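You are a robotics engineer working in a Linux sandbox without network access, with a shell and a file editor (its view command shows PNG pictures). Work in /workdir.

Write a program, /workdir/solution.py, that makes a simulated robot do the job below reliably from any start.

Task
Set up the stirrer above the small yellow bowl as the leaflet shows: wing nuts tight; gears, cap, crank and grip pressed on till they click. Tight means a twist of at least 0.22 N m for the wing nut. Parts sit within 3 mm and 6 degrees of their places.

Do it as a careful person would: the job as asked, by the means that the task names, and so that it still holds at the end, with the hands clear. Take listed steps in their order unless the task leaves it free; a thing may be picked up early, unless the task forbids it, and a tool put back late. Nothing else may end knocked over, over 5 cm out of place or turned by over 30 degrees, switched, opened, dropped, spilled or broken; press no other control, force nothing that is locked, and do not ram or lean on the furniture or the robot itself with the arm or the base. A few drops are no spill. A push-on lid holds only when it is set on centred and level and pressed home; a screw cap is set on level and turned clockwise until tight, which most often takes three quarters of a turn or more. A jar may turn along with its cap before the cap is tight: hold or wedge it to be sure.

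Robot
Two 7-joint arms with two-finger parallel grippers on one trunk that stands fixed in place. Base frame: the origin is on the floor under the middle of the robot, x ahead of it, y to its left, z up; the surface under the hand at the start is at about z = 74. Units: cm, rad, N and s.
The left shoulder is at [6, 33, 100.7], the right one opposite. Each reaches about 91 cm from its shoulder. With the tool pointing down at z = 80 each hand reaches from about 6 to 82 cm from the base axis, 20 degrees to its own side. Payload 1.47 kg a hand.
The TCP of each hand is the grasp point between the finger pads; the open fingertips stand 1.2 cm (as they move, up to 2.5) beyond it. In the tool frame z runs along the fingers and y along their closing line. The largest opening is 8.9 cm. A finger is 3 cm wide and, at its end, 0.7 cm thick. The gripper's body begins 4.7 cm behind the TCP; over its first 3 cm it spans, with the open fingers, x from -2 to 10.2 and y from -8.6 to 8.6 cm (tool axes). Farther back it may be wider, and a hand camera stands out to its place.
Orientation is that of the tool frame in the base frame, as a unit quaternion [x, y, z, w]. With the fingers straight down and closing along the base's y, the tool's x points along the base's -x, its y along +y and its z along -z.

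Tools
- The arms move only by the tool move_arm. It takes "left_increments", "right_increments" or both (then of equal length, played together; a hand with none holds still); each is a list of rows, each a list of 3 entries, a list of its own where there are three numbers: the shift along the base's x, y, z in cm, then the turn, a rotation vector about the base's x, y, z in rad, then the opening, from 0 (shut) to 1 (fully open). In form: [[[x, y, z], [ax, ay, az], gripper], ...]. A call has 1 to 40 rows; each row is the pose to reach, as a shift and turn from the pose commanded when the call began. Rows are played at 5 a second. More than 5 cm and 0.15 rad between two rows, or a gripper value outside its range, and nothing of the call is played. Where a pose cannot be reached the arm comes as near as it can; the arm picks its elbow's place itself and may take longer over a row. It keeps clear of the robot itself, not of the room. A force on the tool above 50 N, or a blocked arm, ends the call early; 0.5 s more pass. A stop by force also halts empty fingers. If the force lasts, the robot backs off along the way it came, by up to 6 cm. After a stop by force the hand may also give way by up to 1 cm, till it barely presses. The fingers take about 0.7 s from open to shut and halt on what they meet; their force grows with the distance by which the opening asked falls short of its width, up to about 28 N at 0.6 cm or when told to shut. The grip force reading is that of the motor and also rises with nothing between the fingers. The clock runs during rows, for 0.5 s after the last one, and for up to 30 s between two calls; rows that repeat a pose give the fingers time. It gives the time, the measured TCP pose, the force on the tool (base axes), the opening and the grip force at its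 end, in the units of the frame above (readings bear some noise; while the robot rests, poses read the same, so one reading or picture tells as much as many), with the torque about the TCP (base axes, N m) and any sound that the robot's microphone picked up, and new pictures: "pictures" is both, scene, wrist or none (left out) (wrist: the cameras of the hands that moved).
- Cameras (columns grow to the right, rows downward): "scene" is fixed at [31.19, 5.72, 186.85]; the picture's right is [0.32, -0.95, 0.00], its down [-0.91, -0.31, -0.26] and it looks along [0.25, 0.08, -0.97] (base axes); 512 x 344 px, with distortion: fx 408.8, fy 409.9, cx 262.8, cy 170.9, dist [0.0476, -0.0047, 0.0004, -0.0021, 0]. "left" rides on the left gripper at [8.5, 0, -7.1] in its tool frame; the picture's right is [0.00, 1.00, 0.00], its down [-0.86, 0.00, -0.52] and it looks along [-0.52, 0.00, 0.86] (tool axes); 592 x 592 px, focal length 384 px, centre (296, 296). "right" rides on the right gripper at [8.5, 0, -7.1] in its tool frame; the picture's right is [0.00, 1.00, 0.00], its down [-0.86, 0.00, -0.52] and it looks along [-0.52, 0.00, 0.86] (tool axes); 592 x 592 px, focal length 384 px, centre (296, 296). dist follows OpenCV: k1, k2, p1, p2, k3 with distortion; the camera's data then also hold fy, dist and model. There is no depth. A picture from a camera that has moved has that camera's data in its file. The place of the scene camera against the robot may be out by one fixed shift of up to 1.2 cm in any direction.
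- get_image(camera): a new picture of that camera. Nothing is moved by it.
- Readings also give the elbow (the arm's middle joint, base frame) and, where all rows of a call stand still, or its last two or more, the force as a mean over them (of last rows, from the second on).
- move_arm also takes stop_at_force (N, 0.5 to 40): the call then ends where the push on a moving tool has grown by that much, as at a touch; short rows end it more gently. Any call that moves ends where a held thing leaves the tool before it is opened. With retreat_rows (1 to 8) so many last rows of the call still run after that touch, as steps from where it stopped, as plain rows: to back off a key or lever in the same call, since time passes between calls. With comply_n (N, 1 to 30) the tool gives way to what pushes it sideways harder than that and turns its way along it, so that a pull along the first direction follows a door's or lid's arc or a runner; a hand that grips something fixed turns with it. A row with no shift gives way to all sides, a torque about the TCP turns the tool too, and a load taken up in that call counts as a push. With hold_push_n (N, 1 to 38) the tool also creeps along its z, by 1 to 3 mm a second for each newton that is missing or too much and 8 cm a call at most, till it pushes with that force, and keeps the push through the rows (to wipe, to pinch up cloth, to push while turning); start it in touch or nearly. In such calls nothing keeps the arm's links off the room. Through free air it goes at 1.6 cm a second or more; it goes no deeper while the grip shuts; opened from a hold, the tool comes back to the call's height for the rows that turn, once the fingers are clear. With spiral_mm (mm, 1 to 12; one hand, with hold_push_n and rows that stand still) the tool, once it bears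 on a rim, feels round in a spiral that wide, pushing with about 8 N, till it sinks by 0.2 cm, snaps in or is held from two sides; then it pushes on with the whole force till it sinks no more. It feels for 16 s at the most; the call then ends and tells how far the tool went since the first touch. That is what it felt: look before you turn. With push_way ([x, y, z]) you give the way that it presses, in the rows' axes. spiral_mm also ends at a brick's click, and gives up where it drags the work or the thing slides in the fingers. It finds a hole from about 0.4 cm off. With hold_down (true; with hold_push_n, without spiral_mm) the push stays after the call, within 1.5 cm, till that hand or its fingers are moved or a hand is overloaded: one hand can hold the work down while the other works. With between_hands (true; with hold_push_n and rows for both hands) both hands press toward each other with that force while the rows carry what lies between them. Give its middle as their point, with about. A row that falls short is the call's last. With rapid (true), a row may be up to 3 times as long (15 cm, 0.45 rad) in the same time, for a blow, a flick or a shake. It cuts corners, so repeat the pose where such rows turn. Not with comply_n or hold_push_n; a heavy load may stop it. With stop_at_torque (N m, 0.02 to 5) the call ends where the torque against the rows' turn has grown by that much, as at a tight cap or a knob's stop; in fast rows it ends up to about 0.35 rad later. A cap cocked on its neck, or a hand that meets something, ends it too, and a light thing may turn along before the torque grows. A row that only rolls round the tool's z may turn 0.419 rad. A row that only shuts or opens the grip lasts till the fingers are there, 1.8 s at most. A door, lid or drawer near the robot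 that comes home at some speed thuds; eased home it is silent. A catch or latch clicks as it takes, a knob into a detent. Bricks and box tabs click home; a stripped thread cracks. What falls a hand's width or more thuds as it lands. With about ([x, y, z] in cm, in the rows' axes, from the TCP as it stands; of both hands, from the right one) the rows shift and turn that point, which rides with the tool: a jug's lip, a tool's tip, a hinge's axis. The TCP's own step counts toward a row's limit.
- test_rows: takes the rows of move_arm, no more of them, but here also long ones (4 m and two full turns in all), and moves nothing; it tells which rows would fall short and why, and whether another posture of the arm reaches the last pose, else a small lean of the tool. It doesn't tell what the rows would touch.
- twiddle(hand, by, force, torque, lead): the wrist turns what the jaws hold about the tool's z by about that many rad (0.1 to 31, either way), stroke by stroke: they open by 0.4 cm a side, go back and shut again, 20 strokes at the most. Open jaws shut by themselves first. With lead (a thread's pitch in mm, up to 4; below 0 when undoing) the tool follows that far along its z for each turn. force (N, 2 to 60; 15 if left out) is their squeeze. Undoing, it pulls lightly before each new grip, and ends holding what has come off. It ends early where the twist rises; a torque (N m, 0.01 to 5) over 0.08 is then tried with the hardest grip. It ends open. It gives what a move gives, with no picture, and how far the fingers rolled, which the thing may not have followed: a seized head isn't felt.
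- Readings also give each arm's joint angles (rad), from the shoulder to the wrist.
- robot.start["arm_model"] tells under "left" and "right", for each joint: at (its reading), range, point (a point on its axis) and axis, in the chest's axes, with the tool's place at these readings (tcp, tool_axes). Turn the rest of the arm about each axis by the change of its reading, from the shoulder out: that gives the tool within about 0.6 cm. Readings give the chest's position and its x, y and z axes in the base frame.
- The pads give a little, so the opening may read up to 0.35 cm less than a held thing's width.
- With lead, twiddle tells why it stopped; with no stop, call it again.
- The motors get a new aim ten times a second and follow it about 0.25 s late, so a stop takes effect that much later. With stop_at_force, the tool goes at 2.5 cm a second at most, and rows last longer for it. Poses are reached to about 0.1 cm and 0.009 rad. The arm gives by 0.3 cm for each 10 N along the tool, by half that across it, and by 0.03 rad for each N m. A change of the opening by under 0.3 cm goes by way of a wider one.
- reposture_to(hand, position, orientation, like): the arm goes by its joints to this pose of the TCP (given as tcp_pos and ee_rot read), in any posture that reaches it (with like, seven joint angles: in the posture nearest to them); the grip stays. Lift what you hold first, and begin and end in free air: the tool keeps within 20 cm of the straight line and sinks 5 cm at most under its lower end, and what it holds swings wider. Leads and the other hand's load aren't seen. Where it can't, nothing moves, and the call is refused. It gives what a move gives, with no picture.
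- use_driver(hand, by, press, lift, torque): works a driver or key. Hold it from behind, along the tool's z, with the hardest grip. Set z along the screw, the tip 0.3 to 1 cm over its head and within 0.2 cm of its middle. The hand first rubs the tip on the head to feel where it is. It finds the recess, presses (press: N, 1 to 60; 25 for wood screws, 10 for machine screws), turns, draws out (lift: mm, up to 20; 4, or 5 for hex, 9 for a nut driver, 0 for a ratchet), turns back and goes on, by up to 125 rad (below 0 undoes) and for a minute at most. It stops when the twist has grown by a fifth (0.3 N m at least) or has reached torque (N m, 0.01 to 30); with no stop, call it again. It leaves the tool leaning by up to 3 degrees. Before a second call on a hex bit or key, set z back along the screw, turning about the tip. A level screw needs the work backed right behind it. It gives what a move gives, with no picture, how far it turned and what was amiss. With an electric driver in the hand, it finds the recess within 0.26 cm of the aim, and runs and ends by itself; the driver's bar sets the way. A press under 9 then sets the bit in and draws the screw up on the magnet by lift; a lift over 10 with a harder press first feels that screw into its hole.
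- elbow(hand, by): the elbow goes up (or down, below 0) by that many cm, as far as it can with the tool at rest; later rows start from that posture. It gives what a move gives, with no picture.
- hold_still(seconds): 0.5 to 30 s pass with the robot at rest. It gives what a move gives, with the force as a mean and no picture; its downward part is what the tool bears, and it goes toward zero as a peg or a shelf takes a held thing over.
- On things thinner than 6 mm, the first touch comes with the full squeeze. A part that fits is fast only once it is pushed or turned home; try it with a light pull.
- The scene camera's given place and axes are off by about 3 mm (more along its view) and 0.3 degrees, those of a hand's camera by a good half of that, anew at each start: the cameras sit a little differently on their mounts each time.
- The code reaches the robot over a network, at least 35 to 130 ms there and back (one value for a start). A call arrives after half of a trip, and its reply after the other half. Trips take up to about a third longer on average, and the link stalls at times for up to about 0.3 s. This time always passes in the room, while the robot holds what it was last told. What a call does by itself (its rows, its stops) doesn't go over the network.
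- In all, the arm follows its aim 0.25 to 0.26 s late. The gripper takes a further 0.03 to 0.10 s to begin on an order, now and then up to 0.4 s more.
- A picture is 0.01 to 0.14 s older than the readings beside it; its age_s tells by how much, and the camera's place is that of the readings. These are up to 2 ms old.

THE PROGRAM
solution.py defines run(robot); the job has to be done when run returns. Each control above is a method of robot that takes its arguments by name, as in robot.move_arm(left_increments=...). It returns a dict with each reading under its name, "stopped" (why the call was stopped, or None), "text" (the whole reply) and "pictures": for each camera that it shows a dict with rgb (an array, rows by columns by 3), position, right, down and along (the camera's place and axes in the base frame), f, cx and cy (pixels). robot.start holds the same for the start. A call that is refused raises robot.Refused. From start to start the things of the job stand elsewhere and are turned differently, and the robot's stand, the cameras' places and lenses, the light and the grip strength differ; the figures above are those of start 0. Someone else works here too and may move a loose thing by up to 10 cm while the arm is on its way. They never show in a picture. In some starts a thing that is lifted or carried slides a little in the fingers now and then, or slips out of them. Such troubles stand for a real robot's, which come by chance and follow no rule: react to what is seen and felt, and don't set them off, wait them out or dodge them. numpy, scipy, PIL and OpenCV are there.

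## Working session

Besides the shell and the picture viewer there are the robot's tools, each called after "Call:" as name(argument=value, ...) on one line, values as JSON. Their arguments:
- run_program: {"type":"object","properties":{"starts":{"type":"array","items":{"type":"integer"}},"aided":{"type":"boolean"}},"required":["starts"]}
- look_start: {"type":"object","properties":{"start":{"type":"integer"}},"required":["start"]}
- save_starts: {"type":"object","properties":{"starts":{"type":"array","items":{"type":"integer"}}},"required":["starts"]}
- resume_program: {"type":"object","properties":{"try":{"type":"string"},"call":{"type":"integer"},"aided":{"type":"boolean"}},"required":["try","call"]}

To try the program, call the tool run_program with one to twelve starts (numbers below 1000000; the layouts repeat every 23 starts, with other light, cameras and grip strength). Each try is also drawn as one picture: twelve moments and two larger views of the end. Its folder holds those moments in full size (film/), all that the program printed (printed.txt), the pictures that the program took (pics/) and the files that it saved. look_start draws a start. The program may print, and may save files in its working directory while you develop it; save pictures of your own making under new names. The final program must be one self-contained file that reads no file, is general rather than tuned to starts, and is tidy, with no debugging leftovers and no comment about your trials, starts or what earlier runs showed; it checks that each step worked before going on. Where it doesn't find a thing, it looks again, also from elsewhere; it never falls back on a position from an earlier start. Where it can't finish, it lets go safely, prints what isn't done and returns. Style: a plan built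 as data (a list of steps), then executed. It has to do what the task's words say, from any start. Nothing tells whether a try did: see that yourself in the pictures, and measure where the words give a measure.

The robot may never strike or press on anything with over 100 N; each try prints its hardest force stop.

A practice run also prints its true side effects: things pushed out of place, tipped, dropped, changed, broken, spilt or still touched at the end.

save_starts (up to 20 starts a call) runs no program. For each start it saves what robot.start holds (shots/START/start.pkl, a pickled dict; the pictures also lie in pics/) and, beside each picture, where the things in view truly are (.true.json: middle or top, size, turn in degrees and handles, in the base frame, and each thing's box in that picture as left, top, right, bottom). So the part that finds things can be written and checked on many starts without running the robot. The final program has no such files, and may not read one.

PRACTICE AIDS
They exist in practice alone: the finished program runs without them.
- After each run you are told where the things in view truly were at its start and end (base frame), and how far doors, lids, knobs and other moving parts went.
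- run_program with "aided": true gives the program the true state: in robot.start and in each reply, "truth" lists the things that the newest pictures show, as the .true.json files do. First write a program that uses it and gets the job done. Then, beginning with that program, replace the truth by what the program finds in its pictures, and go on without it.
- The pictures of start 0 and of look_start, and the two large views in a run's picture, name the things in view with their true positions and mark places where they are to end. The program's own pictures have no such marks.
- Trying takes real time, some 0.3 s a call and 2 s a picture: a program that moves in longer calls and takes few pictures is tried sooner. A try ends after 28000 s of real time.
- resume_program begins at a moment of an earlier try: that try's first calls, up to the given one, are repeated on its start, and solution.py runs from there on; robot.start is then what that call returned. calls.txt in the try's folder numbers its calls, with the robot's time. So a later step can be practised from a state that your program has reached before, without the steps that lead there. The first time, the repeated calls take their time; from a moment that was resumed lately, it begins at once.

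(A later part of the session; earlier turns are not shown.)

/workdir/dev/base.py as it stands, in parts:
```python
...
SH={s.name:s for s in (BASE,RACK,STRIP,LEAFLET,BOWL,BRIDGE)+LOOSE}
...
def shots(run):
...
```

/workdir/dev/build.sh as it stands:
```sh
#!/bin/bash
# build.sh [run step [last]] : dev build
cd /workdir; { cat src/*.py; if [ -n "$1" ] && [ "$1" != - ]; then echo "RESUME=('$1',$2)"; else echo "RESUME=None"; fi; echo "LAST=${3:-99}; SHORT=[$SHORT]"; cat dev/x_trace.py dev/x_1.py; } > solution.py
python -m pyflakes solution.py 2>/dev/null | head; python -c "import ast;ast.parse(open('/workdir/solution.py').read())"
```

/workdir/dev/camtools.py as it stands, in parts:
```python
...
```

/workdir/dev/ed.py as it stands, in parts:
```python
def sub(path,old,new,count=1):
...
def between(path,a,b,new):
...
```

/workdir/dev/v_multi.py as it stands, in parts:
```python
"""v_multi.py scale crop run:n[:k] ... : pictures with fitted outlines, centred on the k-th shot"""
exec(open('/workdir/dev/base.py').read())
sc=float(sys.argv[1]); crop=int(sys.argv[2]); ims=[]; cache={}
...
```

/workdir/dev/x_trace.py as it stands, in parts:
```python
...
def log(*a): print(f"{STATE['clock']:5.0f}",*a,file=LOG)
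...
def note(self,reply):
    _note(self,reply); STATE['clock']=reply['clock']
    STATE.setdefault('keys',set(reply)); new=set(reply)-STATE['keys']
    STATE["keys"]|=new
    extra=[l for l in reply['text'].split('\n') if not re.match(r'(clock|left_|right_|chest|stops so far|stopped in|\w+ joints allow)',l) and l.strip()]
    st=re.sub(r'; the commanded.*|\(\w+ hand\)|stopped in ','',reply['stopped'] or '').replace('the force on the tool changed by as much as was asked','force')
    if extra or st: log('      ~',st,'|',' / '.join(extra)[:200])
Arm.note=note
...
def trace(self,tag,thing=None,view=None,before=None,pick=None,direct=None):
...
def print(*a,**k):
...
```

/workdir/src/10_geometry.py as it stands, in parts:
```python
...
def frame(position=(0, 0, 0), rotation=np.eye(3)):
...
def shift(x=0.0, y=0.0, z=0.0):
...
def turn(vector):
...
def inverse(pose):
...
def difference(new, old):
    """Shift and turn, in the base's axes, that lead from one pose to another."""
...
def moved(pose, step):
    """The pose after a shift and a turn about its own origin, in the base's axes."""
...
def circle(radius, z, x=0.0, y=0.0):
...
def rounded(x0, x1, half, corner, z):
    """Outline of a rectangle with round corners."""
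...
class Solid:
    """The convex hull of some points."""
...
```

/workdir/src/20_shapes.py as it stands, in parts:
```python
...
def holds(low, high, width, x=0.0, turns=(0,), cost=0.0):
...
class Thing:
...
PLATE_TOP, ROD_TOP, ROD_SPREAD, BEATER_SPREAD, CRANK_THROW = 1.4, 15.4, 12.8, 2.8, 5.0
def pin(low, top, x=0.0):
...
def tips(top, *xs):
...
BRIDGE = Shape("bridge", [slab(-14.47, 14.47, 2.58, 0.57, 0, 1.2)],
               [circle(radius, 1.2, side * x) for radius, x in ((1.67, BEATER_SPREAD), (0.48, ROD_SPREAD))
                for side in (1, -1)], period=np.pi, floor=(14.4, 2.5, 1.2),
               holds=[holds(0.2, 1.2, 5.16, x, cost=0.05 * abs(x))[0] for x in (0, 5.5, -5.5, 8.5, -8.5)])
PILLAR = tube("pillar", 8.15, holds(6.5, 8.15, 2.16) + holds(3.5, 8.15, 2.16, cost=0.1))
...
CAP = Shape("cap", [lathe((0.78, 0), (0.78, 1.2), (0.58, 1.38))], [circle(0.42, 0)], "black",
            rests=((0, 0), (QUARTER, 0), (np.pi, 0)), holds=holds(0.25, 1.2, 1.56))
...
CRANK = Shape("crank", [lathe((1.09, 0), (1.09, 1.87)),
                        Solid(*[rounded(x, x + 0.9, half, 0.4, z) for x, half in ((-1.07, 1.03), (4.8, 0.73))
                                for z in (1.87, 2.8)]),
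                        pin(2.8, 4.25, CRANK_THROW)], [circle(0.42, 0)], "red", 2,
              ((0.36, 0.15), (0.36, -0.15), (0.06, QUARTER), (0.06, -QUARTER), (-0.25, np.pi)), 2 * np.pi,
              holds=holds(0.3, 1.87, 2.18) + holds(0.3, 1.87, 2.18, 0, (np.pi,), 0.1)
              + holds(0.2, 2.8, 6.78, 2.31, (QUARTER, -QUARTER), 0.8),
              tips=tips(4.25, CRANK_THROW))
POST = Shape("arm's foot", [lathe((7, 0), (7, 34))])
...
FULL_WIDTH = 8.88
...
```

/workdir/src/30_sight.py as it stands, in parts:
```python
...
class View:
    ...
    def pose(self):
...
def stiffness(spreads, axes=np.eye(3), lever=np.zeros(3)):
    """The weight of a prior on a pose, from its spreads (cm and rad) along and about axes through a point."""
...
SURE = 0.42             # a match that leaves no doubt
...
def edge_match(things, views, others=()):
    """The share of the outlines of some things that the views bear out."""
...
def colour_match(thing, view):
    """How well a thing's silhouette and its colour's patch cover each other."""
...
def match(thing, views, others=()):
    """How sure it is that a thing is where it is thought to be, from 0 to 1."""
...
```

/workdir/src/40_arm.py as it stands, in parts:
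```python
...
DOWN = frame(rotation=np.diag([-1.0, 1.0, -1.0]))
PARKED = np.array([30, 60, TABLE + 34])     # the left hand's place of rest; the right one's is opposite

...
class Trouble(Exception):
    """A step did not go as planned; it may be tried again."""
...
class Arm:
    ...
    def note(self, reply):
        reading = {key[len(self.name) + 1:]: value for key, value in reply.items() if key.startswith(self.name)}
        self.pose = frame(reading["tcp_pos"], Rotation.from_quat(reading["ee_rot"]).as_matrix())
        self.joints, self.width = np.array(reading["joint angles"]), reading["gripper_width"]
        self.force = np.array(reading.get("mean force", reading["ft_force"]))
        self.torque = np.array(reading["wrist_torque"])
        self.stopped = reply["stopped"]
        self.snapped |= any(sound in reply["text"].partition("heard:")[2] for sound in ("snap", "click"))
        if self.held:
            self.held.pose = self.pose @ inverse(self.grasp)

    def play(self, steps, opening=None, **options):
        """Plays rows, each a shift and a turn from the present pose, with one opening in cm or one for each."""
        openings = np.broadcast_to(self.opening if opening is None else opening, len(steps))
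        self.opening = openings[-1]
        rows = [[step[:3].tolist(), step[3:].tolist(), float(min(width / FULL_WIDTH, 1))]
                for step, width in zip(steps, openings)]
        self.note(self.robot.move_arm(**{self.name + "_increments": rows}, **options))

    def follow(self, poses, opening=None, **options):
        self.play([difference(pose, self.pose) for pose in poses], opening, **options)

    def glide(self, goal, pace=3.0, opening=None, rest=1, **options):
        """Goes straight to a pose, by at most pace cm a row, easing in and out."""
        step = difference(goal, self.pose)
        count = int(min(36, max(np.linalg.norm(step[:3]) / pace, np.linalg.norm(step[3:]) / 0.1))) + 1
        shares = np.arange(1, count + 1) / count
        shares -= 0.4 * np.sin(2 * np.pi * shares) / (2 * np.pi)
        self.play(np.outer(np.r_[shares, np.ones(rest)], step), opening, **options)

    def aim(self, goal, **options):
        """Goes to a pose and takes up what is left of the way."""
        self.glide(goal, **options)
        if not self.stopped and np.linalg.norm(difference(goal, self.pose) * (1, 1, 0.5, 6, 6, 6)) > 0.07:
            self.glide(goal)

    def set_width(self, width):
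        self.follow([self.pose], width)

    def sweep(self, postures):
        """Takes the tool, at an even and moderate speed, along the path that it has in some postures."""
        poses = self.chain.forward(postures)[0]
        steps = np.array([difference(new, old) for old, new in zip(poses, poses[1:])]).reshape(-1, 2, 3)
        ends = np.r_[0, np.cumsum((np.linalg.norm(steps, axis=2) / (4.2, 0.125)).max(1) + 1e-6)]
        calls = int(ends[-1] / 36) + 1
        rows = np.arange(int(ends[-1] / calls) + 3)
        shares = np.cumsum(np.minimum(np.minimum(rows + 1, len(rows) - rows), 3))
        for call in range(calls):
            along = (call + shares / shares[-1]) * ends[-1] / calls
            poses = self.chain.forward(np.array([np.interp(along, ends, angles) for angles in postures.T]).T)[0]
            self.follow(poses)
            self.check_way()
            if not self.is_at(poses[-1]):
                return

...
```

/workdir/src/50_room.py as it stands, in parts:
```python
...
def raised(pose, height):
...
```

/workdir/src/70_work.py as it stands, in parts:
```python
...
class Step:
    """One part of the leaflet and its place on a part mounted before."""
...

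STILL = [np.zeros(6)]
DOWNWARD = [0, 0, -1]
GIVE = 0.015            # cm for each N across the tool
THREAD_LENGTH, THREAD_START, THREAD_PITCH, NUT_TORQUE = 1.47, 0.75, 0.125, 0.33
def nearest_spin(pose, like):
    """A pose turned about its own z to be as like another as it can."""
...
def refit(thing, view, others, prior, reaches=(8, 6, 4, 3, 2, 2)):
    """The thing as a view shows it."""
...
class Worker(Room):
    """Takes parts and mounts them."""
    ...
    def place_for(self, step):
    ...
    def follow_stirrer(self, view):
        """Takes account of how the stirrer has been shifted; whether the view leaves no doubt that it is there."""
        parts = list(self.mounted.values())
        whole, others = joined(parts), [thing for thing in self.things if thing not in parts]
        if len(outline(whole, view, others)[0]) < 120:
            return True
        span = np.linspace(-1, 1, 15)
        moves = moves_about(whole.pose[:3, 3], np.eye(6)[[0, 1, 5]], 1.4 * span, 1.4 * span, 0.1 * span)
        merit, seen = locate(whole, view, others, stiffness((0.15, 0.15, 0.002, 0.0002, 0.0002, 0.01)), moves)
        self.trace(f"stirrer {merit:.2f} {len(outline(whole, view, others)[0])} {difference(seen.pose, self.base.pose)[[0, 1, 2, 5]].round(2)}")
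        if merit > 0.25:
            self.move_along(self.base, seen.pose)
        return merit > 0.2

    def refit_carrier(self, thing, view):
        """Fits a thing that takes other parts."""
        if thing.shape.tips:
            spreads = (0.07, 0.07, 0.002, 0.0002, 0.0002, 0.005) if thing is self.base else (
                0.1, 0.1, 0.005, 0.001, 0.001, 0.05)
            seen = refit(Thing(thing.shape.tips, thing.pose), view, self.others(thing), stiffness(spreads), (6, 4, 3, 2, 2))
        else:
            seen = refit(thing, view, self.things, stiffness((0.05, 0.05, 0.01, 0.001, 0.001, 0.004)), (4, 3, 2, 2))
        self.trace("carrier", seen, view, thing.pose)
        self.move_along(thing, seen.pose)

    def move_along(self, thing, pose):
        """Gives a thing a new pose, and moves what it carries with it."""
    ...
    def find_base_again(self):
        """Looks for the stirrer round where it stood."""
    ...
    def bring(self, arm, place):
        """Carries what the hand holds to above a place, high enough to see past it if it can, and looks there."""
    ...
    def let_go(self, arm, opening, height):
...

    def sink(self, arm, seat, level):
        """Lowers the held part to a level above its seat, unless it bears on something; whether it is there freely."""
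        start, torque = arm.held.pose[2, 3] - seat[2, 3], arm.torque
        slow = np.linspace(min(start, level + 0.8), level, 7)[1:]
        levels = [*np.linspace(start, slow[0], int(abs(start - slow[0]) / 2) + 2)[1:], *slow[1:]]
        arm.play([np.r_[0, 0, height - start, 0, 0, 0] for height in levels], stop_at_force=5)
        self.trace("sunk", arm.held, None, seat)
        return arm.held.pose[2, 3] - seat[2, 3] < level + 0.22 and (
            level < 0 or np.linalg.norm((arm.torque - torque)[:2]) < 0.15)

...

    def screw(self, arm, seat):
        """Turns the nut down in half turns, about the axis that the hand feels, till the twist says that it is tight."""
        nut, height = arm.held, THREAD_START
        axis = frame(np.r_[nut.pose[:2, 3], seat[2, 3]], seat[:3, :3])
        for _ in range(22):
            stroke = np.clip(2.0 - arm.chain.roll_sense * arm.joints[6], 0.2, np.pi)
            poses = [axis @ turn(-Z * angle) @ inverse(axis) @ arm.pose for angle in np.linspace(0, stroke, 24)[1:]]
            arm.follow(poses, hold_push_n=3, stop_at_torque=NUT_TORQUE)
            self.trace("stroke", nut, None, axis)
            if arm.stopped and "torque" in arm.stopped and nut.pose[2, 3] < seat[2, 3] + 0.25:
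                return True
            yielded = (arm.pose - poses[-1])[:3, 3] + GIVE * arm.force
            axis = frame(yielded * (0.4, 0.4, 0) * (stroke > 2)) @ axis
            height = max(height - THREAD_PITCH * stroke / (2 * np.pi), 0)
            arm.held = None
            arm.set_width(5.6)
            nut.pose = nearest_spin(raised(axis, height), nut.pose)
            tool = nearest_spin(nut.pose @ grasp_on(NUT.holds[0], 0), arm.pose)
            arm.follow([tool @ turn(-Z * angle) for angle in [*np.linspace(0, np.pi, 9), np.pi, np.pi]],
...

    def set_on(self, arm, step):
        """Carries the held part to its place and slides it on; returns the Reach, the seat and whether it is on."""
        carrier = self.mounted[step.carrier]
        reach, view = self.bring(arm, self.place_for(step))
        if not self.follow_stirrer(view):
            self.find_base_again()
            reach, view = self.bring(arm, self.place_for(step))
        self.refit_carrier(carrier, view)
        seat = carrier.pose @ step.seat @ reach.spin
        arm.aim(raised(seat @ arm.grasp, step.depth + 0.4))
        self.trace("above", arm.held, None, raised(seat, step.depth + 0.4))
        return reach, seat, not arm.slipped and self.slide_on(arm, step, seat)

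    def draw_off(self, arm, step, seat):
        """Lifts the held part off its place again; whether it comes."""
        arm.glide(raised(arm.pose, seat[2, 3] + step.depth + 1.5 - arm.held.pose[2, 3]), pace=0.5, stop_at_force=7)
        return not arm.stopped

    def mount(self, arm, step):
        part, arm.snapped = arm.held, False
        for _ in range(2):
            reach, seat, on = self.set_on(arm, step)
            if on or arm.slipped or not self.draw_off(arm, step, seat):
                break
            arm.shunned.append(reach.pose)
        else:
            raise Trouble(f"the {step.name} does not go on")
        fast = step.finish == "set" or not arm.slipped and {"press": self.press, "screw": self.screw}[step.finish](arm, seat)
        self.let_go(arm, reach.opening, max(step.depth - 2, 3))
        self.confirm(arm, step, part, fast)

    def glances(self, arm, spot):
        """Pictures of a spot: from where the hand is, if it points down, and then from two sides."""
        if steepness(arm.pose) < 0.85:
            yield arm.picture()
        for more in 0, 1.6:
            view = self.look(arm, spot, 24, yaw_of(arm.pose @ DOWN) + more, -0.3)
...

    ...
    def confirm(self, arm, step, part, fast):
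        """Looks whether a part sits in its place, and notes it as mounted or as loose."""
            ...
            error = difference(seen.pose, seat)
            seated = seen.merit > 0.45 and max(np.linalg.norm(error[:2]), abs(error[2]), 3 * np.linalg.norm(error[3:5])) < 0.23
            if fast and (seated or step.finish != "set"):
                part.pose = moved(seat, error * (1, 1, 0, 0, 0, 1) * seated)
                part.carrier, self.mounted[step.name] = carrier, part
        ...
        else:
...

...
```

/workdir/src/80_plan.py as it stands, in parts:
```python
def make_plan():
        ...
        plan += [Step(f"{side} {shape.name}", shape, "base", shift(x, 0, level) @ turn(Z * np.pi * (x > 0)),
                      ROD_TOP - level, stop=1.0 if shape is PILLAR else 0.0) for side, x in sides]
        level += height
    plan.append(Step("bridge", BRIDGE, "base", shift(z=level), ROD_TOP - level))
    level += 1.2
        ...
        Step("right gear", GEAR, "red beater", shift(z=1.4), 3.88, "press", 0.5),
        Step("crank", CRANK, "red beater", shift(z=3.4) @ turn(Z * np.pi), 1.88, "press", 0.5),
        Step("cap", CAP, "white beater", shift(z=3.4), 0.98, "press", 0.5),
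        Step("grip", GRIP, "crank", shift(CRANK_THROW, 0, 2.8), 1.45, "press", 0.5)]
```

View /workdir/pics/a.png

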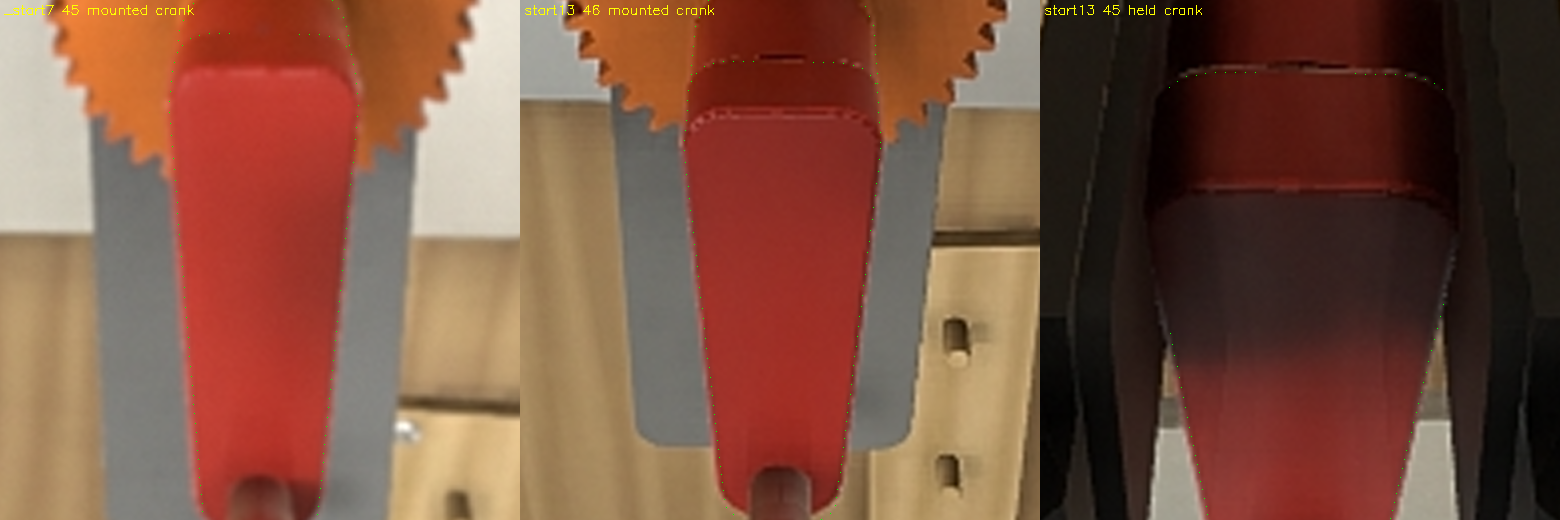

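```bash
cd /workdir; cp -r src src_old5; cat dev/ed.py; cat > /tmp/e.py <<'E'
from ed import *
sub('20_shapes','''Solid(*[rounded(x, x + 0.9, half, 0.4, z) for x, half in ((-1.07, 1.03), (4.8, 0.73))
                                for z in (1.87, 2.8)]),
                        pin(2.8, 4.25, CRANK_THROW)]''','''Solid(*[end for z in (1.87, 2.78) for end in (rounded(-1.08, 0.12, 1.05, 0.47, z),
                                                                      circle(0.8, z, CRANK_THROW))]),
                        pin(2.78, 4.33, CRANK_THROW)]''')
sub('20_shapes','holds(0.2, 2.8, 6.78, 2.31,','holds(0.2, 2.8, 6.88, 2.36,')
sub('20_shapes','tips(4.25, CRANK','tips(4.33, CRANK')
sub('80_plan','''        Step("crank", CRANK, "red beater", shift(z=3.4) @ turn(Z * np.pi), 1.88, "press", 0.5),
        Step("cap", CAP, "white beater", shift(z=3.4), 0.98, "press", 0.5),
''','''        Step("cap", CAP, "white beater", shift(z=3.4), 0.98, "press", 0.5),
        Step("crank", CRANK, "red beater", shift(z=3.4) @ turn(Z * np.pi), 1.88, "press", 0.5),
''')
sub('80_plan','0, 2.8), 1.45,','0, 2.8), 1.53,')
sub('80_plan','''stop=1.0 if shape is PILLAR else 0.0) for''','''stop=1.0 if shape is PILLAR else 0.0, enough=1.6) for''')
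sub('80_plan','''shift(z=level), ROD_TOP - level))''','''shift(z=level), ROD_TOP - level, enough=0.9))''')
sub('40_arm','''        self.joints, self.width = np''','''        self.commanded = self.pose
        self.joints, self.width = np''')
between('40_arm','    def play(self','    def sweep(self','''    def play(self, steps, opening=None, **options):
        """Plays rows, each a shift and a turn from the commanded pose, with one opening in cm or one for each."""
        openings = np.broadcast_to(self.opening if opening is None else opening, len(steps))
        self.opening, last = openings[-1], moved(self.commanded, steps[-1])
        rows = [[step[:3].tolist(), step[3:].tolist(), float(min(width / FULL_WIDTH, 1))]
                for step, width in zip(steps, openings)]
        self.note(self.robot.move_arm(**{self.name + "_increments": rows}, **options))
        miss = (last - self.pose)[:3, 3]
        if not self.stopped:    # the motors move in steps, so most of a small miss does not last
            self.commanded = frame(0.65 * miss * (np.abs(miss) < 0.2)) @ self.pose

    def follow(self, poses, opening=None, **options):
        self.play([difference(pose, self.commanded) for pose in poses], opening, **options)

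    def glide(self, goal, pace=3.0, opening=None, rest=1, **options):
        """Goes straight to a pose, by at most pace cm a row, easing in and out."""
        step = difference(goal, self.commanded)
        count = int(min(36, max(np.linalg.norm(step[:3]) / pace, np.linalg.norm(step[3:]) / 0.1))) + 1
        shares = np.arange(1, count + 1) / count
        shares -= 0.4 * np.sin(2 * np.pi * shares) / (2 * np.pi)
        self.play(np.outer(np.r_[shares, np.ones(rest)], step), opening, **options)

    def aim(self, goal, **options):
        """Goes to a pose and takes up what is left of the way."""
        self.glide(goal, **options)
        for _ in range(2):
            if not self.stopped and np.linalg.norm(difference(goal, self.pose) * (1, 1, 0.5, 12, 12, 12)) > 0.12:
                self.glide(goal)

    def set_width(self, width):
        self.play(STILL, width)

''')
sub('40_arm','PARKED = np','STILL = [np.zeros(6)]\nPARKED = np')
sub('70_work','STILL = [np.zeros(6)]\n','')
sub('70_work','GIVE = 0.015 ','''PECKS = np.array([(0, 0, 0)] + [(radius * math.cos(angle), radius * math.sin(angle), 0)
                                for radius, count in ((1, 6), (1.9, 11)) for angle in np.arange(count) * 10 * np.pi / count])
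GIVE = 0.015 ''')
between('70_work','    def sink(self','    def screw(self','''    def sink(self, arm, goal, free_torque=None):
        """Lowers the tool to a pose, unless the held part bears on something; whether it is there freely."""
        start = arm.pose[2, 3] - goal[2, 3]
        slow = np.linspace(min(start, 0.8), 0, 7)
        heights = [*np.linspace(start, slow[0], int(np.ceil((start - slow[0]) / 2)) + 1)[1:], *slow[1:]]
        arm.follow([raised(goal, height) for height in heights], stop_at_force=4)
        self.trace("sunk", arm.held, None, goal @ inverse(arm.grasp))
        return arm.pose[2, 3] - goal[2, 3] < 0.2 and (
            free_torque is None or np.linalg.norm((arm.torque - free_torque)[:2]) < 0.15)

    def slide_on(self, arm, step, seat):
        """Lowers the held part over the edges on its way, pecking round where it catches; whether it gets there."""
        goal, torque, spacing = seat @ arm.grasp, arm.torque, 0.16
        edges = np.arange(step.depth - 0.3, 0, -0.3) if step.shape is BRIDGE else (
            step.depth - 0.4 - np.array((0, THREAD_LENGTH) if step.carrier == "base" else (0,)))
        for level in [*edges[edges > step.stop + 0.2], step.stop - 0.05]:
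            for count, offset in enumerate(spacing * PECKS):
                trial = frame(offset) @ goal
                if count:
                    arm.follow([raised(arm.commanded, 0.15), raised(trial, (arm.pose - goal)[2, 3] + 0.15)])
                free = self.sink(arm, raised(trial, level), torque if level > 0 else None)
                if arm.slipped:
                    return False
                if arm.snapped or not free and (arm.pose - goal)[2, 3] < step.enough:
                    return True
                goal = frame((GIVE * arm.force + 0.7 * offset * free) * (1, 1, 0)) @ goal
                if free:
                    break
            else:
                return False
            spacing = 0.08
        return True

    def press(self, arm, seat):
        """Pushes the held part down, harder and harder while it bears on its place; whether it snaps home."""
        if self.sink(arm, raised(arm.pose, seat[2, 3] - 0.6 - arm.held.pose[2, 3])):
            return arm.snapped
        for force in (10, 14, 20):
            if not arm.snapped and not arm.slipped and arm.held.pose[2, 3] > seat[2, 3] - 0.7:
                arm.play(STILL * 6, hold_push_n=force, push_way=DOWNWARD)
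                self.trace(f"pressed {force}", arm.held, None, seat)
        return arm.snapped

''')
between('70_work','    def set_on(self','    def glances(self','''    def set_on(self, arm, step):
        """Carries the held part to its place and slides it on; returns the Reach, the seat and whether it is on."""
        carrier = self.mounted[step.carrier]
        for _ in range(3):
            place = self.place_for(step)
            reach, view = self.bring(arm, place)
            if not self.follow_stirrer(view):
                self.find_base_again()
            elif np.linalg.norm((self.place_for(step).pose - place.pose)[:3, 3]) < 1:
                break
        self.refit_carrier(carrier, view)
        seat = carrier.pose @ step.seat @ reach.spin
        arm.aim(raised(seat @ arm.grasp, step.depth + 0.4))
        self.trace("above", arm.held, None, raised(seat, step.depth + 0.4))
        on = not arm.slipped and self.slide_on(arm, step, seat)
        return reach, seat, on and (step.finish != "press" or arm.snapped or self.press(arm, seat))

    def draw_off(self, arm, step, seat):
        """Lifts the held part off its place again; whether it comes."""
        arm.glide(raised(arm.pose, seat[2, 3] + step.depth + 1.5 - arm.held.pose[2, 3]), pace=0.5, stop_at_force=7)
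        return not arm.stopped

    def mount(self, arm, step):
        part, arm.snapped = arm.held, False
        for _ in range(2):
            reach, seat, on = self.set_on(arm, step)
            if on or arm.slipped or not self.draw_off(arm, step, seat):
                break
            arm.shunned.append(reach.pose)
        else:
            raise Trouble(f"the {step.name} does not go on")
        fast = step.finish == "set" or on and (step.finish == "press" or self.screw(arm, seat))
        self.let_go(arm, reach.opening, max(step.depth - 2, 3))
        self.confirm(arm, step, part, fast)

''')
sub('70_work','''        parts = list(self.mounted.values())
        whole,''','''        if "crank" in self.mounted:
            self.follow_crank(view)
        parts = list(self.mounted.values())
        whole,''')
sub('70_work','    def refit_carrier(self','''    def follow_crank(self, view):
        """Takes account of how far the crank has been turned."""
        crank = self.mounted["crank"]
        turned = [Thing(CRANK, crank.pose @ turn(Z * angle)) for angle in np.arange(0, 2 * np.pi, 0.05)]
        others = self.others(crank)
        seen = refit(max(turned, key=lambda thing: colour_match(thing, view)), view, others,
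                     stiffness((0.1, 0.1, 0.02, 0.005, 0.005, 0.2)))
        self.trace("turned", seen, view, crank.pose)
        if match(seen, [view], others) > max(SURE - 0.1, match(crank, [view], others)):
            self.move_along(crank, nearest_spin(crank.pose, seen.pose))

    def refit_carrier(self''')
sub('70_work','''max(np.linalg.norm(error[:2]), abs(error[2]), 3 * np.linalg.norm(error[3:5])) < 0.23''','''max(np.linalg.norm(error[:2]), abs(error[2]), 2.7 * np.linalg.norm(error[3:])) < 0.23''')
E
PYTHONPATH=dev python /tmp/e.py; sed -i 's/st=re.sub(r.; the commanded.\*|/st=re.sub(r'"'"'; the commanded.*|/' dev/x_trace.py; python - <<'E'
import numpy as np
print(np.round(np.sort(np.degrees(np.arange(6)*10*np.pi/6)%360)), np.round(np.sort(np.degrees(np.arange(11)*10*np.pi/11)%360)))
E
```

```text
def sub(path,old,new,count=1):
    path='/workdir/'+path; s=open(path).read(); assert old in s,(path,old); open(path,'w').write(s.replace(old,new,count))
def between(path,a,b,new):
    path='/workdir/'+path; s=open(path).read(); i=s.index(a); j=s.index(b,i) if b else len(s); open(path,'w').write(s[:i]+new+s[j:])
[  0.  60. 120. 180. 240. 300.] [  0.  33.  65.  98. 131. 164. 196. 229. 262. 295. 327.]Traceback (most recent call last):
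  File "/tmp/e.py", line 2, in <module>
    sub('20_shapes','''Solid(*[rounded(x, x + 0.9, half, 0.4, z) for x, half in ((-1.07, 1.03), (4.8, 0.73))
    ~~~^^^^^^^^^^^^^^^^^^^^^^^^^^^^^^^^^^^^^^^^^^^^^^^^^^^^^^^^^^^^^^^^^^^^^^^^^^^^^^^^^^^^^^^^^^^^^^^^^^^^^
                                    for z in (1.87, 2.8)]),
                                    ^^^^^^^^^^^^^^^^^^^^^^^
                            pin(2.8, 4.25, CRANK_THROW)]''','''Solid(*[end for z in (1.87, 2.78) for end in (rounded(-1.08, 0.12, 1.05, 0.47, z),
                            ^^^^^^^^^^^^^^^^^^^^^^^^^^^^^^^^^^^^^^^^^^^^^^^^^^^^^^^^^^^^^^^^^^^^^^^^^^^^^^^^^^^^^^^^^^^^^^^^^^^^^^^^^^^^^^^^^^^^^
                                                                          circle(0.8, z, CRANK_THROW))]),
                                                                          ^^^^^^^^^^^^^^^^^^^^^^^^^^^^^^^
                            pin(2.78, 4.33, CRANK_THROW)]''')
                            ^^^^^^^^^^^^^^^^^^^^^^^^^^^^^^^^^
  File "/workdir/dev/ed.py", line 2, in sub
    path='/workdir/'+path; s=open(path).read(); assert old in s,(path,old); open(path,'w').write(s.replace(old,new,count))
                             ~~~~^^^^^^
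FileNotFoundError: [Errno 2] No such file or directory: '/workdir/20_shapes'
```

```bash
cd /workdir; sed -i "s#path='/workdir/'+path;#path='/workdir/'+(path if '/' in path else f'src/{path}.py');#" dev/ed.py; PYTHONPATH=dev python /tmp/e.py && cat > /tmp/t.py <<'E'
exec(open('/workdir/dev/base.py').read())
import time
for run,n in (('019_start4',47),('019_start15',62),('019_start19',50),('019_start7',52),('019_start11',55),('019_start19',47),('019_start15',59),('019_start4',48)):
    S,A=shots(run); s=[s for s in S if s['n']==n][0]; v=s['view']; v.arm.camera_error=s['err']
    w=Worker.__new__(Worker); w.things=[Thing(SH[k],P) for k,P in s['things']]; c=[t for t in w.things if t.shape is CRANK][0]; w.mounted={'crank':c}; p=c.pose; t0=time.time()
    w.follow_crank(v); t1=time.time()-t0; p1=c.pose; w.refit_carrier(c,v)
    print(run,n,np.degrees(difference(p1,p)[5]).round(1),difference(c.pose,p1).round(2),round(match(c,[v],w.others(c)),2),round(edge_match([Thing(CRANK.tips,c.pose)],[v],w.others(c)),2),round(t1,2))
E
python /tmp/t.py
```

```text
Traceback (most recent call last):
  File "/tmp/t.py", line 6, in <module>
    w.follow_crank(v); t1=time.time()-t0; p1=c.pose; w.refit_carrier(c,v)
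                                                     ~~~~~~~~~~~~~~~^^^^^
  File "/workdir/src/70_work.py", line 303, in refit_carrier
    spreads = (0.07, 0.07, 0.002, 0.0002, 0.0002, 0.005) if thing is self.base else (
                                                                     ^^^^^^^^^
AttributeError: 'Worker' object has no attribute 'base'
```

```bash
cd /workdir; sed -i 's/w.mounted={/w.base=None; w.mounted={/' /tmp/t.py; python /tmp/t.py
```

```text
019_start4 47 3.7 [ 0.    0.02 -0.   -0.    0.    0.  ] 0.79 0.48 0.06
019_start15 62 21.7 [-0.02  0.03 -0.   -0.   -0.   -0.  ] 0.37 0.28 0.08
019_start19 50 55.7 [-0.1   0.06  0.   -0.   -0.   -0.  ] 0.58 0.41 0.05
019_start7 52 -0.2 [-0.    0.09  0.   -0.   -0.   -0.  ] 0.75 0.54 0.05
019_start11 55 -9.5 [ 0. -0.  0.  0. -0.  0.] 0.37 0.0 0.05
019_start19 47 55.6 [-0.07  0.05 -0.   -0.    0.    0.  ] 0.49 0.38 0.05
019_start15 59 21.6 [-0.03  0.02  0.   -0.   -0.   -0.  ] 0.35 0.2 0.05
019_start4 48 0.0 [-0.    0.02 -0.   -0.   -0.   -0.  ] 0.15 0.07 0.05
```

```bash
cd /workdir; cat > /tmp/e.py <<'E'
from ed import *
sub('70_work','self.move_along(crank, nearest_spin(crank.pose, seen.pose))','self.move_along(crank, moved(crank.pose, difference(seen.pose, crank.pose) * LEVEL))')
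sub('70_work','error * (1, 1, 0, 0, 0, 1) * seated','error * LEVEL * seated')
sub('70_work','DOWNWARD =','LEVEL = np.array([1, 1, 0, 0, 0, 1])    # the parts of a move that leave a thing on its level\nDOWNWARD =')
E
PYTHONPATH=dev python /tmp/e.py; python /tmp/t.py; sed -i 's/if STATE.get("raw")//' dev/x_trace.py; cat > /tmp/e.py <<'E'
from ed import *
sub('dev/x_trace.py',"    if extra or st:","    if reply['stopped'] and 'raw' not in STATE: STATE['raw']=1; log('RAW',reply['stopped'])\n    if extra or st:")
E
PYTHONPATH=dev python /tmp/e.py; dev/build.sh
```

```text
019_start4 47 3.7 [ 0.01  0.   -0.   -0.    0.    0.  ] 0.8 0.44 0.06
019_start15 62 21.7 [-0.    0.01 -0.   -0.    0.    0.  ] 0.79 0.44 0.05
019_start19 50 55.7 [-0.01  0.01  0.   -0.   -0.   -0.  ] 0.79 0.57 0.05
019_start7 52 -0.2 [ 0. -0. -0.  0. -0. -0.] 0.82 0.53 0.05
019_start11 55 -9.5 [ 0. -0.  0.  0. -0.  0.] 0.7 0.0 0.05
019_start19 47 55.6 [-0.01  0.01 -0.   -0.   -0.   -0.  ] 0.8 0.44 0.05
019_start15 59 21.6 [-0. -0.  0. -0. -0. -0.] 0.82 0.54 0.07
019_start4 48 0.0 [-0.    0.02 -0.   -0.   -0.   -0.  ] 0.15 0.07 0.05
```

Call:
run_program(starts=[27,30,31,33,37,38,39,42], aided=true)

```text
start 27: the program ran to its end; ended at 318 s after 159 calls; force stops 0; side effects: none; picture: runs/021_start27/film.png
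truly, at the start (base frame, cm): stirrer base middle [44.0, 10.5, 81.7], turned -90.0 degrees; small folding bowl middle [35.1, 46.8, 78.1], turned 65.0 degrees; stirrer bridge middle [28.9, 15.9, 74.6], turned -97.0 degrees; red beater middle [63.2, 36.1, 75.8], turned -123.0 degrees; long pillar middle [34.7, -45.7, 78.1], turned 46.0 degrees; rim clamp middle [40.6, -18.9, 74.5], turned -126.0 degrees; short spacer middle [56.8, 7.9, 75.1], turned 133.0 degrees; white beater middle [63.2, 25.2, 75.7], turned -38.0 degrees; long pillar middle [36.0, -30.2, 78.1], turned 77.0 degrees; rim clamp middle [52.6, -39.1, 74.5], turned -51.0 degrees; short spacer middle [46.5, -11.4, 75.1], turned 82.0 degrees; wing nut middle [28.0, -5.1, 75.1], turned 1.0 degrees; wing nut middle [57.0, -21.6, 75.1], turned 21.0 degrees; beater gear middle [31.3, -14.0, 75.0], turned 100.0 degrees; beater gear middle [31.2, -23.0, 75.0], turned 170.0 degrees; spindle cap middle [67.0, -19.2, 74.7], turned -141.0 degrees
truly, at the end (base frame, cm): stirrer base middle [44.0, 10.5, 81.7], turned -90.0 degrees; small folding bowl middle [43.8, 10.5, 79.5], turned 48.0 degrees; stirrer bridge middle [28.9, 15.9, 74.6], turned -97.0 degrees; red beater middle [63.2, 36.1, 75.8], turned -123.0 degrees; long pillar middle [34.7, -45.7, 78.1], turned 46.0 degrees; rim clamp middle [40.6, -18.9, 74.5], turned -126.0 degrees; short spacer middle [56.8, 7.9, 75.1], turned 133.0 degrees; white beater middle [63.2, 25.2, 75.7], turned -38.0 degrees; long pillar middle [44.0, 23.3, 79.5], turned -174.0 degrees; rim clamp middle [52.6, -39.1, 74.5], turned -51.0 degrees; wing nut middle [28.0, -5.1, 75.1], turned 1.0 degrees; beater gear middle [31.3, -14.0, 75.0], turned 100.0 degrees; beater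 gear middle [31.2, -23.0, 75.0], turned 170.0 degrees; stirrer crank middle [41.8, -27.6, 75.6], turned 138.0 degrees; crank grip middle [31.1, -33.9, 75.4], turned 177.0 degrees
not done right pillar

start 30: the program ran to its end; ended at 892 s after 478 calls; force stops 0; side effects: none; picture: runs/021_start30/film.png
truly, at the start (base frame, cm): stirrer base middle [49.5, 15.7, 81.7], turned -87.0 degrees; small folding bowl middle [39.9, 48.5, 78.1], turned -1.0 degrees; stirrer bridge middle [33.2, 14.3, 74.6], turned -103.0 degrees; red beater middle [59.8, 58.6, 75.7], turned -59.0 degrees; long pillar middle [64.1, 12.1, 78.1], turned 70.0 degrees; rim clamp middle [62.4, 28.3, 74.5], turned -28.0 degrees; short spacer middle [65.5, -13.9, 75.1], turned -37.0 degrees; white beater middle [64.0, 44.4, 75.7], turned 33.0 degrees; long pillar middle [62.1, 0.4, 78.1], turned 85.0 degrees; rim clamp middle [33.3, -33.6, 74.5], turned 168.0 degrees; short spacer middle [44.1, -5.3, 75.1], turned 130.0 degrees; wing nut middle [64.7, -4.0, 75.1], turned 1.0 degrees; wing nut middle [44.4, -15.1, 75.1], turned -63.0 degrees; beater gear middle [41.1, -24.0, 75.0], turned 18.0 degrees; beater gear middle [31.9, -19.0, 75.0], turned -4.0 degrees; spindle cap middle [36.0, -12.6, 74.7], turned 120.0 degrees
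truly, at the end (base frame, cm): stirrer base middle [49.4, 15.8, 81.7], turned -87.0 degrees; small folding bowl middle [49.3, 15.9, 79.5], turned -29.0 degrees; stirrer bridge middle [49.3, 15.7, 87.3], turned -87.0 degrees; red beater middle [49.4, 12.9, 84.9], turned -130.0 degrees; long pillar middle [48.7, 28.6, 79.5], turned 20.0 degrees; white beater middle [49.2, 18.5, 84.4], turned -12.0 degrees; long pillar middle [50.2, 2.9, 79.5], turned 92.0 degrees; rim clamp middle [50.0, 4.2, 84.0], turned 95.0 degrees; wing nut middle [50.1, 3.0, 89.0], turned 18.0 degrees; wing nut middle [48.6, 28.5, 89.0], turned -45.0 degrees; beater gear middle [49.4, 12.9, 90.3], turned 42.0 degrees; beater gear middle [49.2, 18.5, 90.3], turned 42.0 degrees; spindle cap middle [49.2, 18.5, 92.1], turned 146.0 degrees; stirrer crank middle [49.6, 10.5, 93.5], turned -85.0 degrees; crank grip middle [49.8, 7.9, 95.7], turned -112.0 degrees

start 31: the program ran to its end; ended at 1051 s after 571 calls; force stops 0; side effects: none; picture: runs/021_start31/film.png
truly, at the start (base frame, cm): stirrer base middle [44.7, 14.3, 81.7], turned -90.0 degrees; small folding bowl middle [33.2, 48.8, 78.1], turned -95.0 degrees; stirrer bridge middle [28.3, 18.8, 74.6], turned -107.0 degrees; red beater middle [60.8, 49.7, 75.7], turned -38.0 degrees; long pillar middle [67.0, -15.1, 78.1], turned 174.0 degrees; rim clamp middle [46.1, -14.3, 74.5], turned -7.0 degrees; short spacer middle [58.1, 1.4, 75.1], turned -173.0 degrees; white beater middle [61.0, 55.7, 75.8], turned -49.0 degrees; long pillar middle [58.1, -22.4, 78.1], turned -167.0 degrees; rim clamp middle [43.8, -24.2, 74.5], turned 102.0 degrees; short spacer middle [25.2, 0.9, 75.1], turned -8.0 degrees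; wing nut middle [29.0, -24.9, 75.1], turned 68.0 degrees; wing nut middle [43.4, -33.5, 75.1], turned 120.0 degrees; beater gear middle [36.3, -24.6, 75.0], turned -104.0 degrees; beater gear middle [29.6, -14.9, 75.0], turned -97.0 degrees; spindle cap middle [60.1, -11.0, 74.7], turned -62.0 degrees
truly, at the end (base frame, cm): stirrer base middle [44.6, 14.3, 81.7], turned -90.0 degrees; small folding bowl middle [44.4, 14.3, 79.5], turned -139.0 degrees; stirrer bridge middle [44.6, 14.3, 87.3], turned -90.0 degrees; red beater middle [44.5, 11.5, 84.9], turned -50.0 degrees; white beater middle [44.5, 17.1, 84.4], turned -95.0 degrees; wing nut middle [44.6, 1.5, 89.0], turned -40.0 degrees; beater gear middle [44.5, 17.1, 90.3], turned -92.0 degrees; beater gear middle [44.5, 11.5, 90.3], turned -50.0 degrees; spindle cap middle [44.5, 17.1, 92.1], turned -41.0 degrees; stirrer crank middle [44.5, 9.2, 93.5], turned -90.0 degrees; crank grip middle [44.5, 6.5, 95.7], turned -87.0 degrees

start 33: the program ran to its end; ended at 1288 s after 797 calls; force stops 0; side effects: st drive on the floor; picture: runs/021_start33/film.png
truly, at the start (base frame, cm): stirrer base middle [50.3, 17.1, 81.7], turned -86.0 degrees; small folding bowl middle [41.3, 53.2, 78.1], turned 92.0 degrees; stirrer bridge middle [36.3, 17.9, 74.6], turned -89.0 degrees; red beater middle [30.0, 37.8, 75.7], turned -19.0 degrees; long pillar middle [30.7, -22.4, 78.1], turned -166.0 degrees; rim clamp middle [27.8, -4.9, 74.5], turned 78.0 degrees; short spacer middle [49.7, -14.7, 75.1], turned -85.0 degrees; white beater middle [64.0, 52.5, 75.7], turned -149.0 degrees; long pillar middle [74.3, -16.6, 78.1], turned -145.0 degrees; rim clamp middle [43.9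, -2.2, 74.5], turned 155.0 degrees; short spacer middle [42.4, -28.1, 75.1], turned -36.0 degrees; wing nut middle [37.1, -31.9, 75.1], turned 151.0 degrees; wing nut middle [44.9, -9.2, 75.1], turned 147.0 degrees; beater gear middle [30.4, -13.9, 75.0], turned 131.0 degrees; beater gear middle [49.0, -32.8, 75.0], turned 84.0 degrees; spindle cap middle [50.5, -4.7, 74.7], turned -23.0 degrees
truly, at the end (base frame, cm): stirrer base middle [41.8, 28.1, 81.7], turned -49.0 degrees; small folding bowl middle [42.0, 28.0, 79.5], turned 106.0 degrees; stirrer bridge middle [50.8, 15.9, 84.1], turned -82.0 degrees; red beater middle [1.4, 24.2, 1.8], turned 65.0 degrees; long pillar middle [33.4, 37.8, 79.5], turned -96.0 degrees; rim clamp middle [51.6, 19.1, 84.0], turned 20.0 degrees; short spacer middle [33.4, 37.7, 85.6], turned -174.0 degrees; white beater middle [64.0, 52.5, 75.7], turned -149.0 degrees; rim clamp middle [32.6, 38.8, 84.0], turned 126.0 degrees; short spacer middle [50.3, 18.5, 85.6], turned -105.0 degrees; wing nut middle [37.1, -31.9, 75.1], turned 151.0 degrees; wing nut middle [44.9, -9.2, 75.1], turned 147.0 degrees; beater gear middle [30.4, -13.9, 75.0], turned 131.0 degrees; beater gear middle [49.0, -32.8, 75.0], turned 84.0 degrees; spindle cap middle [50.5, -4.7, 74.7], turned -23.0 degrees; stirrer crank middle [63.3, -28.9, 75.0], turned -83.0 degrees
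not done bridge

start 37: the program ran to its end; ended at 984 s after 532 calls; force stops 0; side effects: none; picture: runs/021_start37/film.png
truly, at the start (base frame, cm): stirrer base middle [50.0, 25.0, 81.7], turned -90.0 degrees; small folding bowl middle [43.0, 57.2, 78.1], turned 169.0 degrees; stirrer bridge middle [33.6, 26.5, 74.6], turned -91.0 degrees; red beater middle [65.7, 26.5, 75.7], turned -8.0 degrees; long pillar middle [62.1, 15.3, 78.1], turned 89.0 degrees; rim clamp middle [26.5, 19.1, 74.5], turned 83.0 degrees; short spacer middle [60.4, 21.0, 75.1], turned 174.0 degrees; white beater middle [66.1, 42.3, 75.7], turned -173.0 degrees; long pillar middle [39.5, 18.1, 78.1], turned -12.0 degrees; rim clamp middle [37.2, 6.0, 74.5], turned 165.0 degrees; short spacer middle [32.9, -18.4, 75.1], turned -134.0 degrees; wing nut middle [45.2, 3.0, 75.1], turned 80.0 degrees; wing nut middle [69.1, -6.9, 75.1], turned -158.0 degrees; beater gear middle [69.2, 4.4, 75.0], turned 161.0 degrees; beater gear middle [53.6, -23.7, 75.0], turned -66.0 degrees; spindle cap middle [44.1, -12.0, 74.7], turned 142.0 degrees
truly, at the end (base frame, cm): stirrer base middle [49.8, 25.0, 81.7], turned -90.0 degrees; small folding bowl middle [49.6, 25.0, 79.5], turned 124.0 degrees; stirrer bridge middle [49.8, 25.0, 87.3], turned -90.0 degrees; red beater middle [49.9, 22.2, 84.9], turned -99.0 degrees; long pillar middle [49.8, 37.8, 79.5], turned 38.0 degrees; white beater middle [49.8, 27.7, 84.4], turned -157.0 degrees; rim clamp middle [49.8, 36.6, 84.0], turned -89.0 degrees; short spacer middle [49.7, 37.8, 85.6], turned -67.0 degrees; wing nut middle [49.8, 37.8, 89.0], turned 133.0 degrees; wing nut middle [49.9, 12.2, 89.0], turned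 -169.0 degrees; beater gear middle [49.8, 27.7, 90.3], turned -134.0 degrees; beater gear middle [49.9, 22.2, 90.3], turned -18.0 degrees; spindle cap middle [49.8, 27.7, 92.1], turned -126.0 degrees; stirrer crank middle [50.3, 19.9, 93.5], turned -80.0 degrees; crank grip middle [50.8, 17.3, 95.7], turned 4.0 degrees

start 38: the program ran to its end; ended at 1054 s after 588 calls; force stops 0; side effects: none; picture: runs/021_start38/film.png
truly, at the start (base frame, cm): stirrer base middle [54.3, 18.9, 81.7], turned -90.0 degrees; small folding bowl middle [44.2, 59.1, 78.1], turned 159.0 degrees; stirrer bridge middle [38.6, 13.1, 74.6], turned -82.0 degrees; red beater middle [75.6, 42.6, 75.7], turned 100.0 degrees; long pillar middle [29.7, 2.6, 78.1], turned -93.0 degrees; rim clamp middle [78.7, -17.1, 74.5], turned 74.0 degrees; short spacer middle [70.7, 7.5, 75.1], turned -168.0 degrees; white beater middle [74.0, 31.5, 75.7], turned 144.0 degrees; long pillar middle [58.2, -7.2, 78.1], turned -109.0 degrees; rim clamp middle [36.9, -19.9, 74.5], turned 131.0 degrees; short spacer middle [38.4, -13.7, 75.1], turned -58.0 degrees; wing nut middle [68.9, 1.0, 75.1], turned 14.0 degrees; wing nut middle [76.3, -9.5, 75.1], turned 150.0 degrees; beater gear middle [44.4, -31.0, 75.0], turned -121.0 degrees; beater gear middle [49.5, -2.1, 75.0], turned 157.0 degrees; spindle cap middle [45.5, -21.0, 74.7], turned 106.0 degrees
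truly, at the end (base frame, cm): stirrer base middle [54.2, 19.0, 81.7], turned -90.0 degrees; small folding bowl middle [54.3, 19.1, 79.5], turned 56.0 degrees; stirrer bridge middle [54.2, 19.0, 87.3], turned -90.0 degrees; red beater middle [54.2, 16.2, 84.9], turned -103.0 degrees; long pillar middle [54.1, 31.8, 79.5], turned -131.0 degrees; rim clamp middle [54.2, 7.5, 84.0], turned 90.0 degrees; white beater middle [54.3, 21.7, 84.4], turned -127.0 degrees; long pillar middle [54.2, 6.2, 79.5], turned -102.0 degrees; rim clamp middle [54.2, 30.5, 84.0], turned -90.0 degrees; short spacer middle [54.2, 31.8, 85.6], turned -52.0 degrees; wing nut middle [54.2, 31.8, 89.0], turned -34.0 degrees; wing nut middle [54.2, 6.2, 89.0], turned 77.0 degrees; beater gear middle [54.2, 16.2, 90.3], turned 84.0 degrees; beater gear middle [54.3, 21.7, 90.3], turned 144.0 degrees; spindle cap middle [54.3, 21.7, 92.1], turned 140.0 degrees; stirrer crank middle [54.8, 13.9, 93.5], turned -74.0 degrees

start 39: the program ran to its end; ended at 1032 s after 573 calls; force stops 0; side effects: none; picture: runs/021_start39/film.png
truly, at the start (base frame, cm): stirrer base middle [51.6, 27.1, 81.7], turned 89.0 degrees; small folding bowl middle [47.7, 65.5, 78.1], turned -104.0 degrees; stirrer bridge middle [34.2, 26.7, 74.6], turned -91.0 degrees; red beater middle [70.8, 29.2, 75.7], turned 146.0 degrees; long pillar middle [47.4, -28.2, 78.1], turned -167.0 degrees; rim clamp middle [76.0, -6.0, 74.5], turned -9.0 degrees; short spacer middle [73.4, -14.6, 75.1], turned 46.0 degrees; white beater middle [71.9, 42.6, 75.7], turned 154.0 degrees; long pillar middle [68.9, 3.6, 78.1], turned -96.0 degrees; rim clamp middle [65.8, 15.0, 74.5], turned 11.0 degrees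; short spacer middle [48.0, -5.4, 75.1], turned 150.0 degrees; wing nut middle [61.9, -24.1, 75.1], turned 136.0 degrees; wing nut middle [30.4, 1.1, 75.1], turned -93.0 degrees; beater gear middle [40.9, 1.1, 75.0], turned -40.0 degrees; beater gear middle [53.2, 3.5, 75.0], turned -124.0 degrees; spindle cap middle [69.5, -3.9, 74.7], turned -62.0 degrees
truly, at the end (base frame, cm): stirrer base middle [51.6, 27.1, 81.7], turned 89.0 degrees; small folding bowl middle [51.5, 27.1, 79.5], turned 178.0 degrees; stirrer bridge middle [51.6, 27.1, 87.3], turned -91.0 degrees; long pillar middle [51.9, 39.9, 79.5], turned -33.0 degrees; wing nut middle [51.4, 14.3, 89.0], turned -170.0 degrees; wing nut middle [51.8, 39.9, 89.0], turned -30.0 degrees; beater gear middle [51.5, 24.2, 90.3], turned -29.0 degrees; beater gear middle [51.6, 29.9, 90.3], turned -100.0 degrees; spindle cap middle [51.6, 29.9, 92.1], turned 54.0 degrees; stirrer crank middle [51.4, 21.9, 93.5], turned -94.0 degrees; crank grip middle [51.2, 19.2, 95.7], turned -94.0 degrees

start 42: the program ran to its end; ended at 957 s after 542 calls; force stops 0; side effects: none; picture: runs/021_start42/film.png
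truly, at the start (base frame, cm): stirrer base middle [50.0, 20.0, 81.7], turned -90.0 degrees; small folding bowl middle [39.8, 52.6, 78.1], turned -172.0 degrees; stirrer bridge middle [31.9, 20.8, 74.6], turned -85.0 degrees; red beater middle [63.8, 56.5, 75.8], turned -21.0 degrees; long pillar middle [42.5, -1.7, 78.1], turned 108.0 degrees; rim clamp middle [62.5, 4.6, 74.5], turned 144.0 degrees; short spacer middle [37.8, -4.5, 75.1], turned 179.0 degrees; white beater middle [53.3, 66.5, 75.7], turned -175.0 degrees; long pillar middle [29.5, -19.6, 78.1], turned 146.0 degrees; rim clamp middle [34.0, -12.7, 74.5], turned 25.0 degrees; short spacer middle [57.5, -31.0, 75.1], turned -21.0 degrees; wing nut middle [50.3, -21.1, 75.1], turned -77.0 degrees; wing nut middle [44.4, -19.9, 75.1], turned 75.0 degrees; beater gear middle [28.8, 0.2, 75.0], turned -115.0 degrees; beater gear middle [43.8, -8.9, 75.0], turned 90.0 degrees; spindle cap middle [33.8, -6.7, 74.7], turned -176.0 degrees
truly, at the end (base frame, cm): stirrer base middle [50.0, 20.0, 81.7], turned -90.0 degrees; small folding bowl middle [49.9, 19.9, 79.5], turned 170.0 degrees; stirrer bridge middle [50.1, 19.9, 87.3], turned -90.0 degrees; red beater middle [50.1, 17.1, 84.9], turned -103.0 degrees; long pillar middle [50.1, 32.9, 79.5], turned -136.0 degrees; white beater middle [50.1, 22.8, 84.4], turned -108.0 degrees; long pillar middle [50.0, 7.2, 79.5], turned 106.0 degrees; rim clamp middle [50.0, 8.5, 84.0], turned 90.0 degrees; wing nut middle [50.0, 7.2, 89.0], turned -128.0 degrees; wing nut middle [50.1, 32.8, 89.0], turned 147.0 degrees; beater gear middle [50.1, 17.1, 90.3], turned -47.0 degrees; beater gear middle [50.1, 22.8, 90.3], turned 161.0 degrees; spindle cap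 middle [50.1, 22.8, 92.1], turned -147.0 degrees; stirrer crank middle [50.1, 14.8, 93.5], turned -88.0 degrees; crank grip middle [50.2, 12.1, 95.7], turned 142.0 degrees
```

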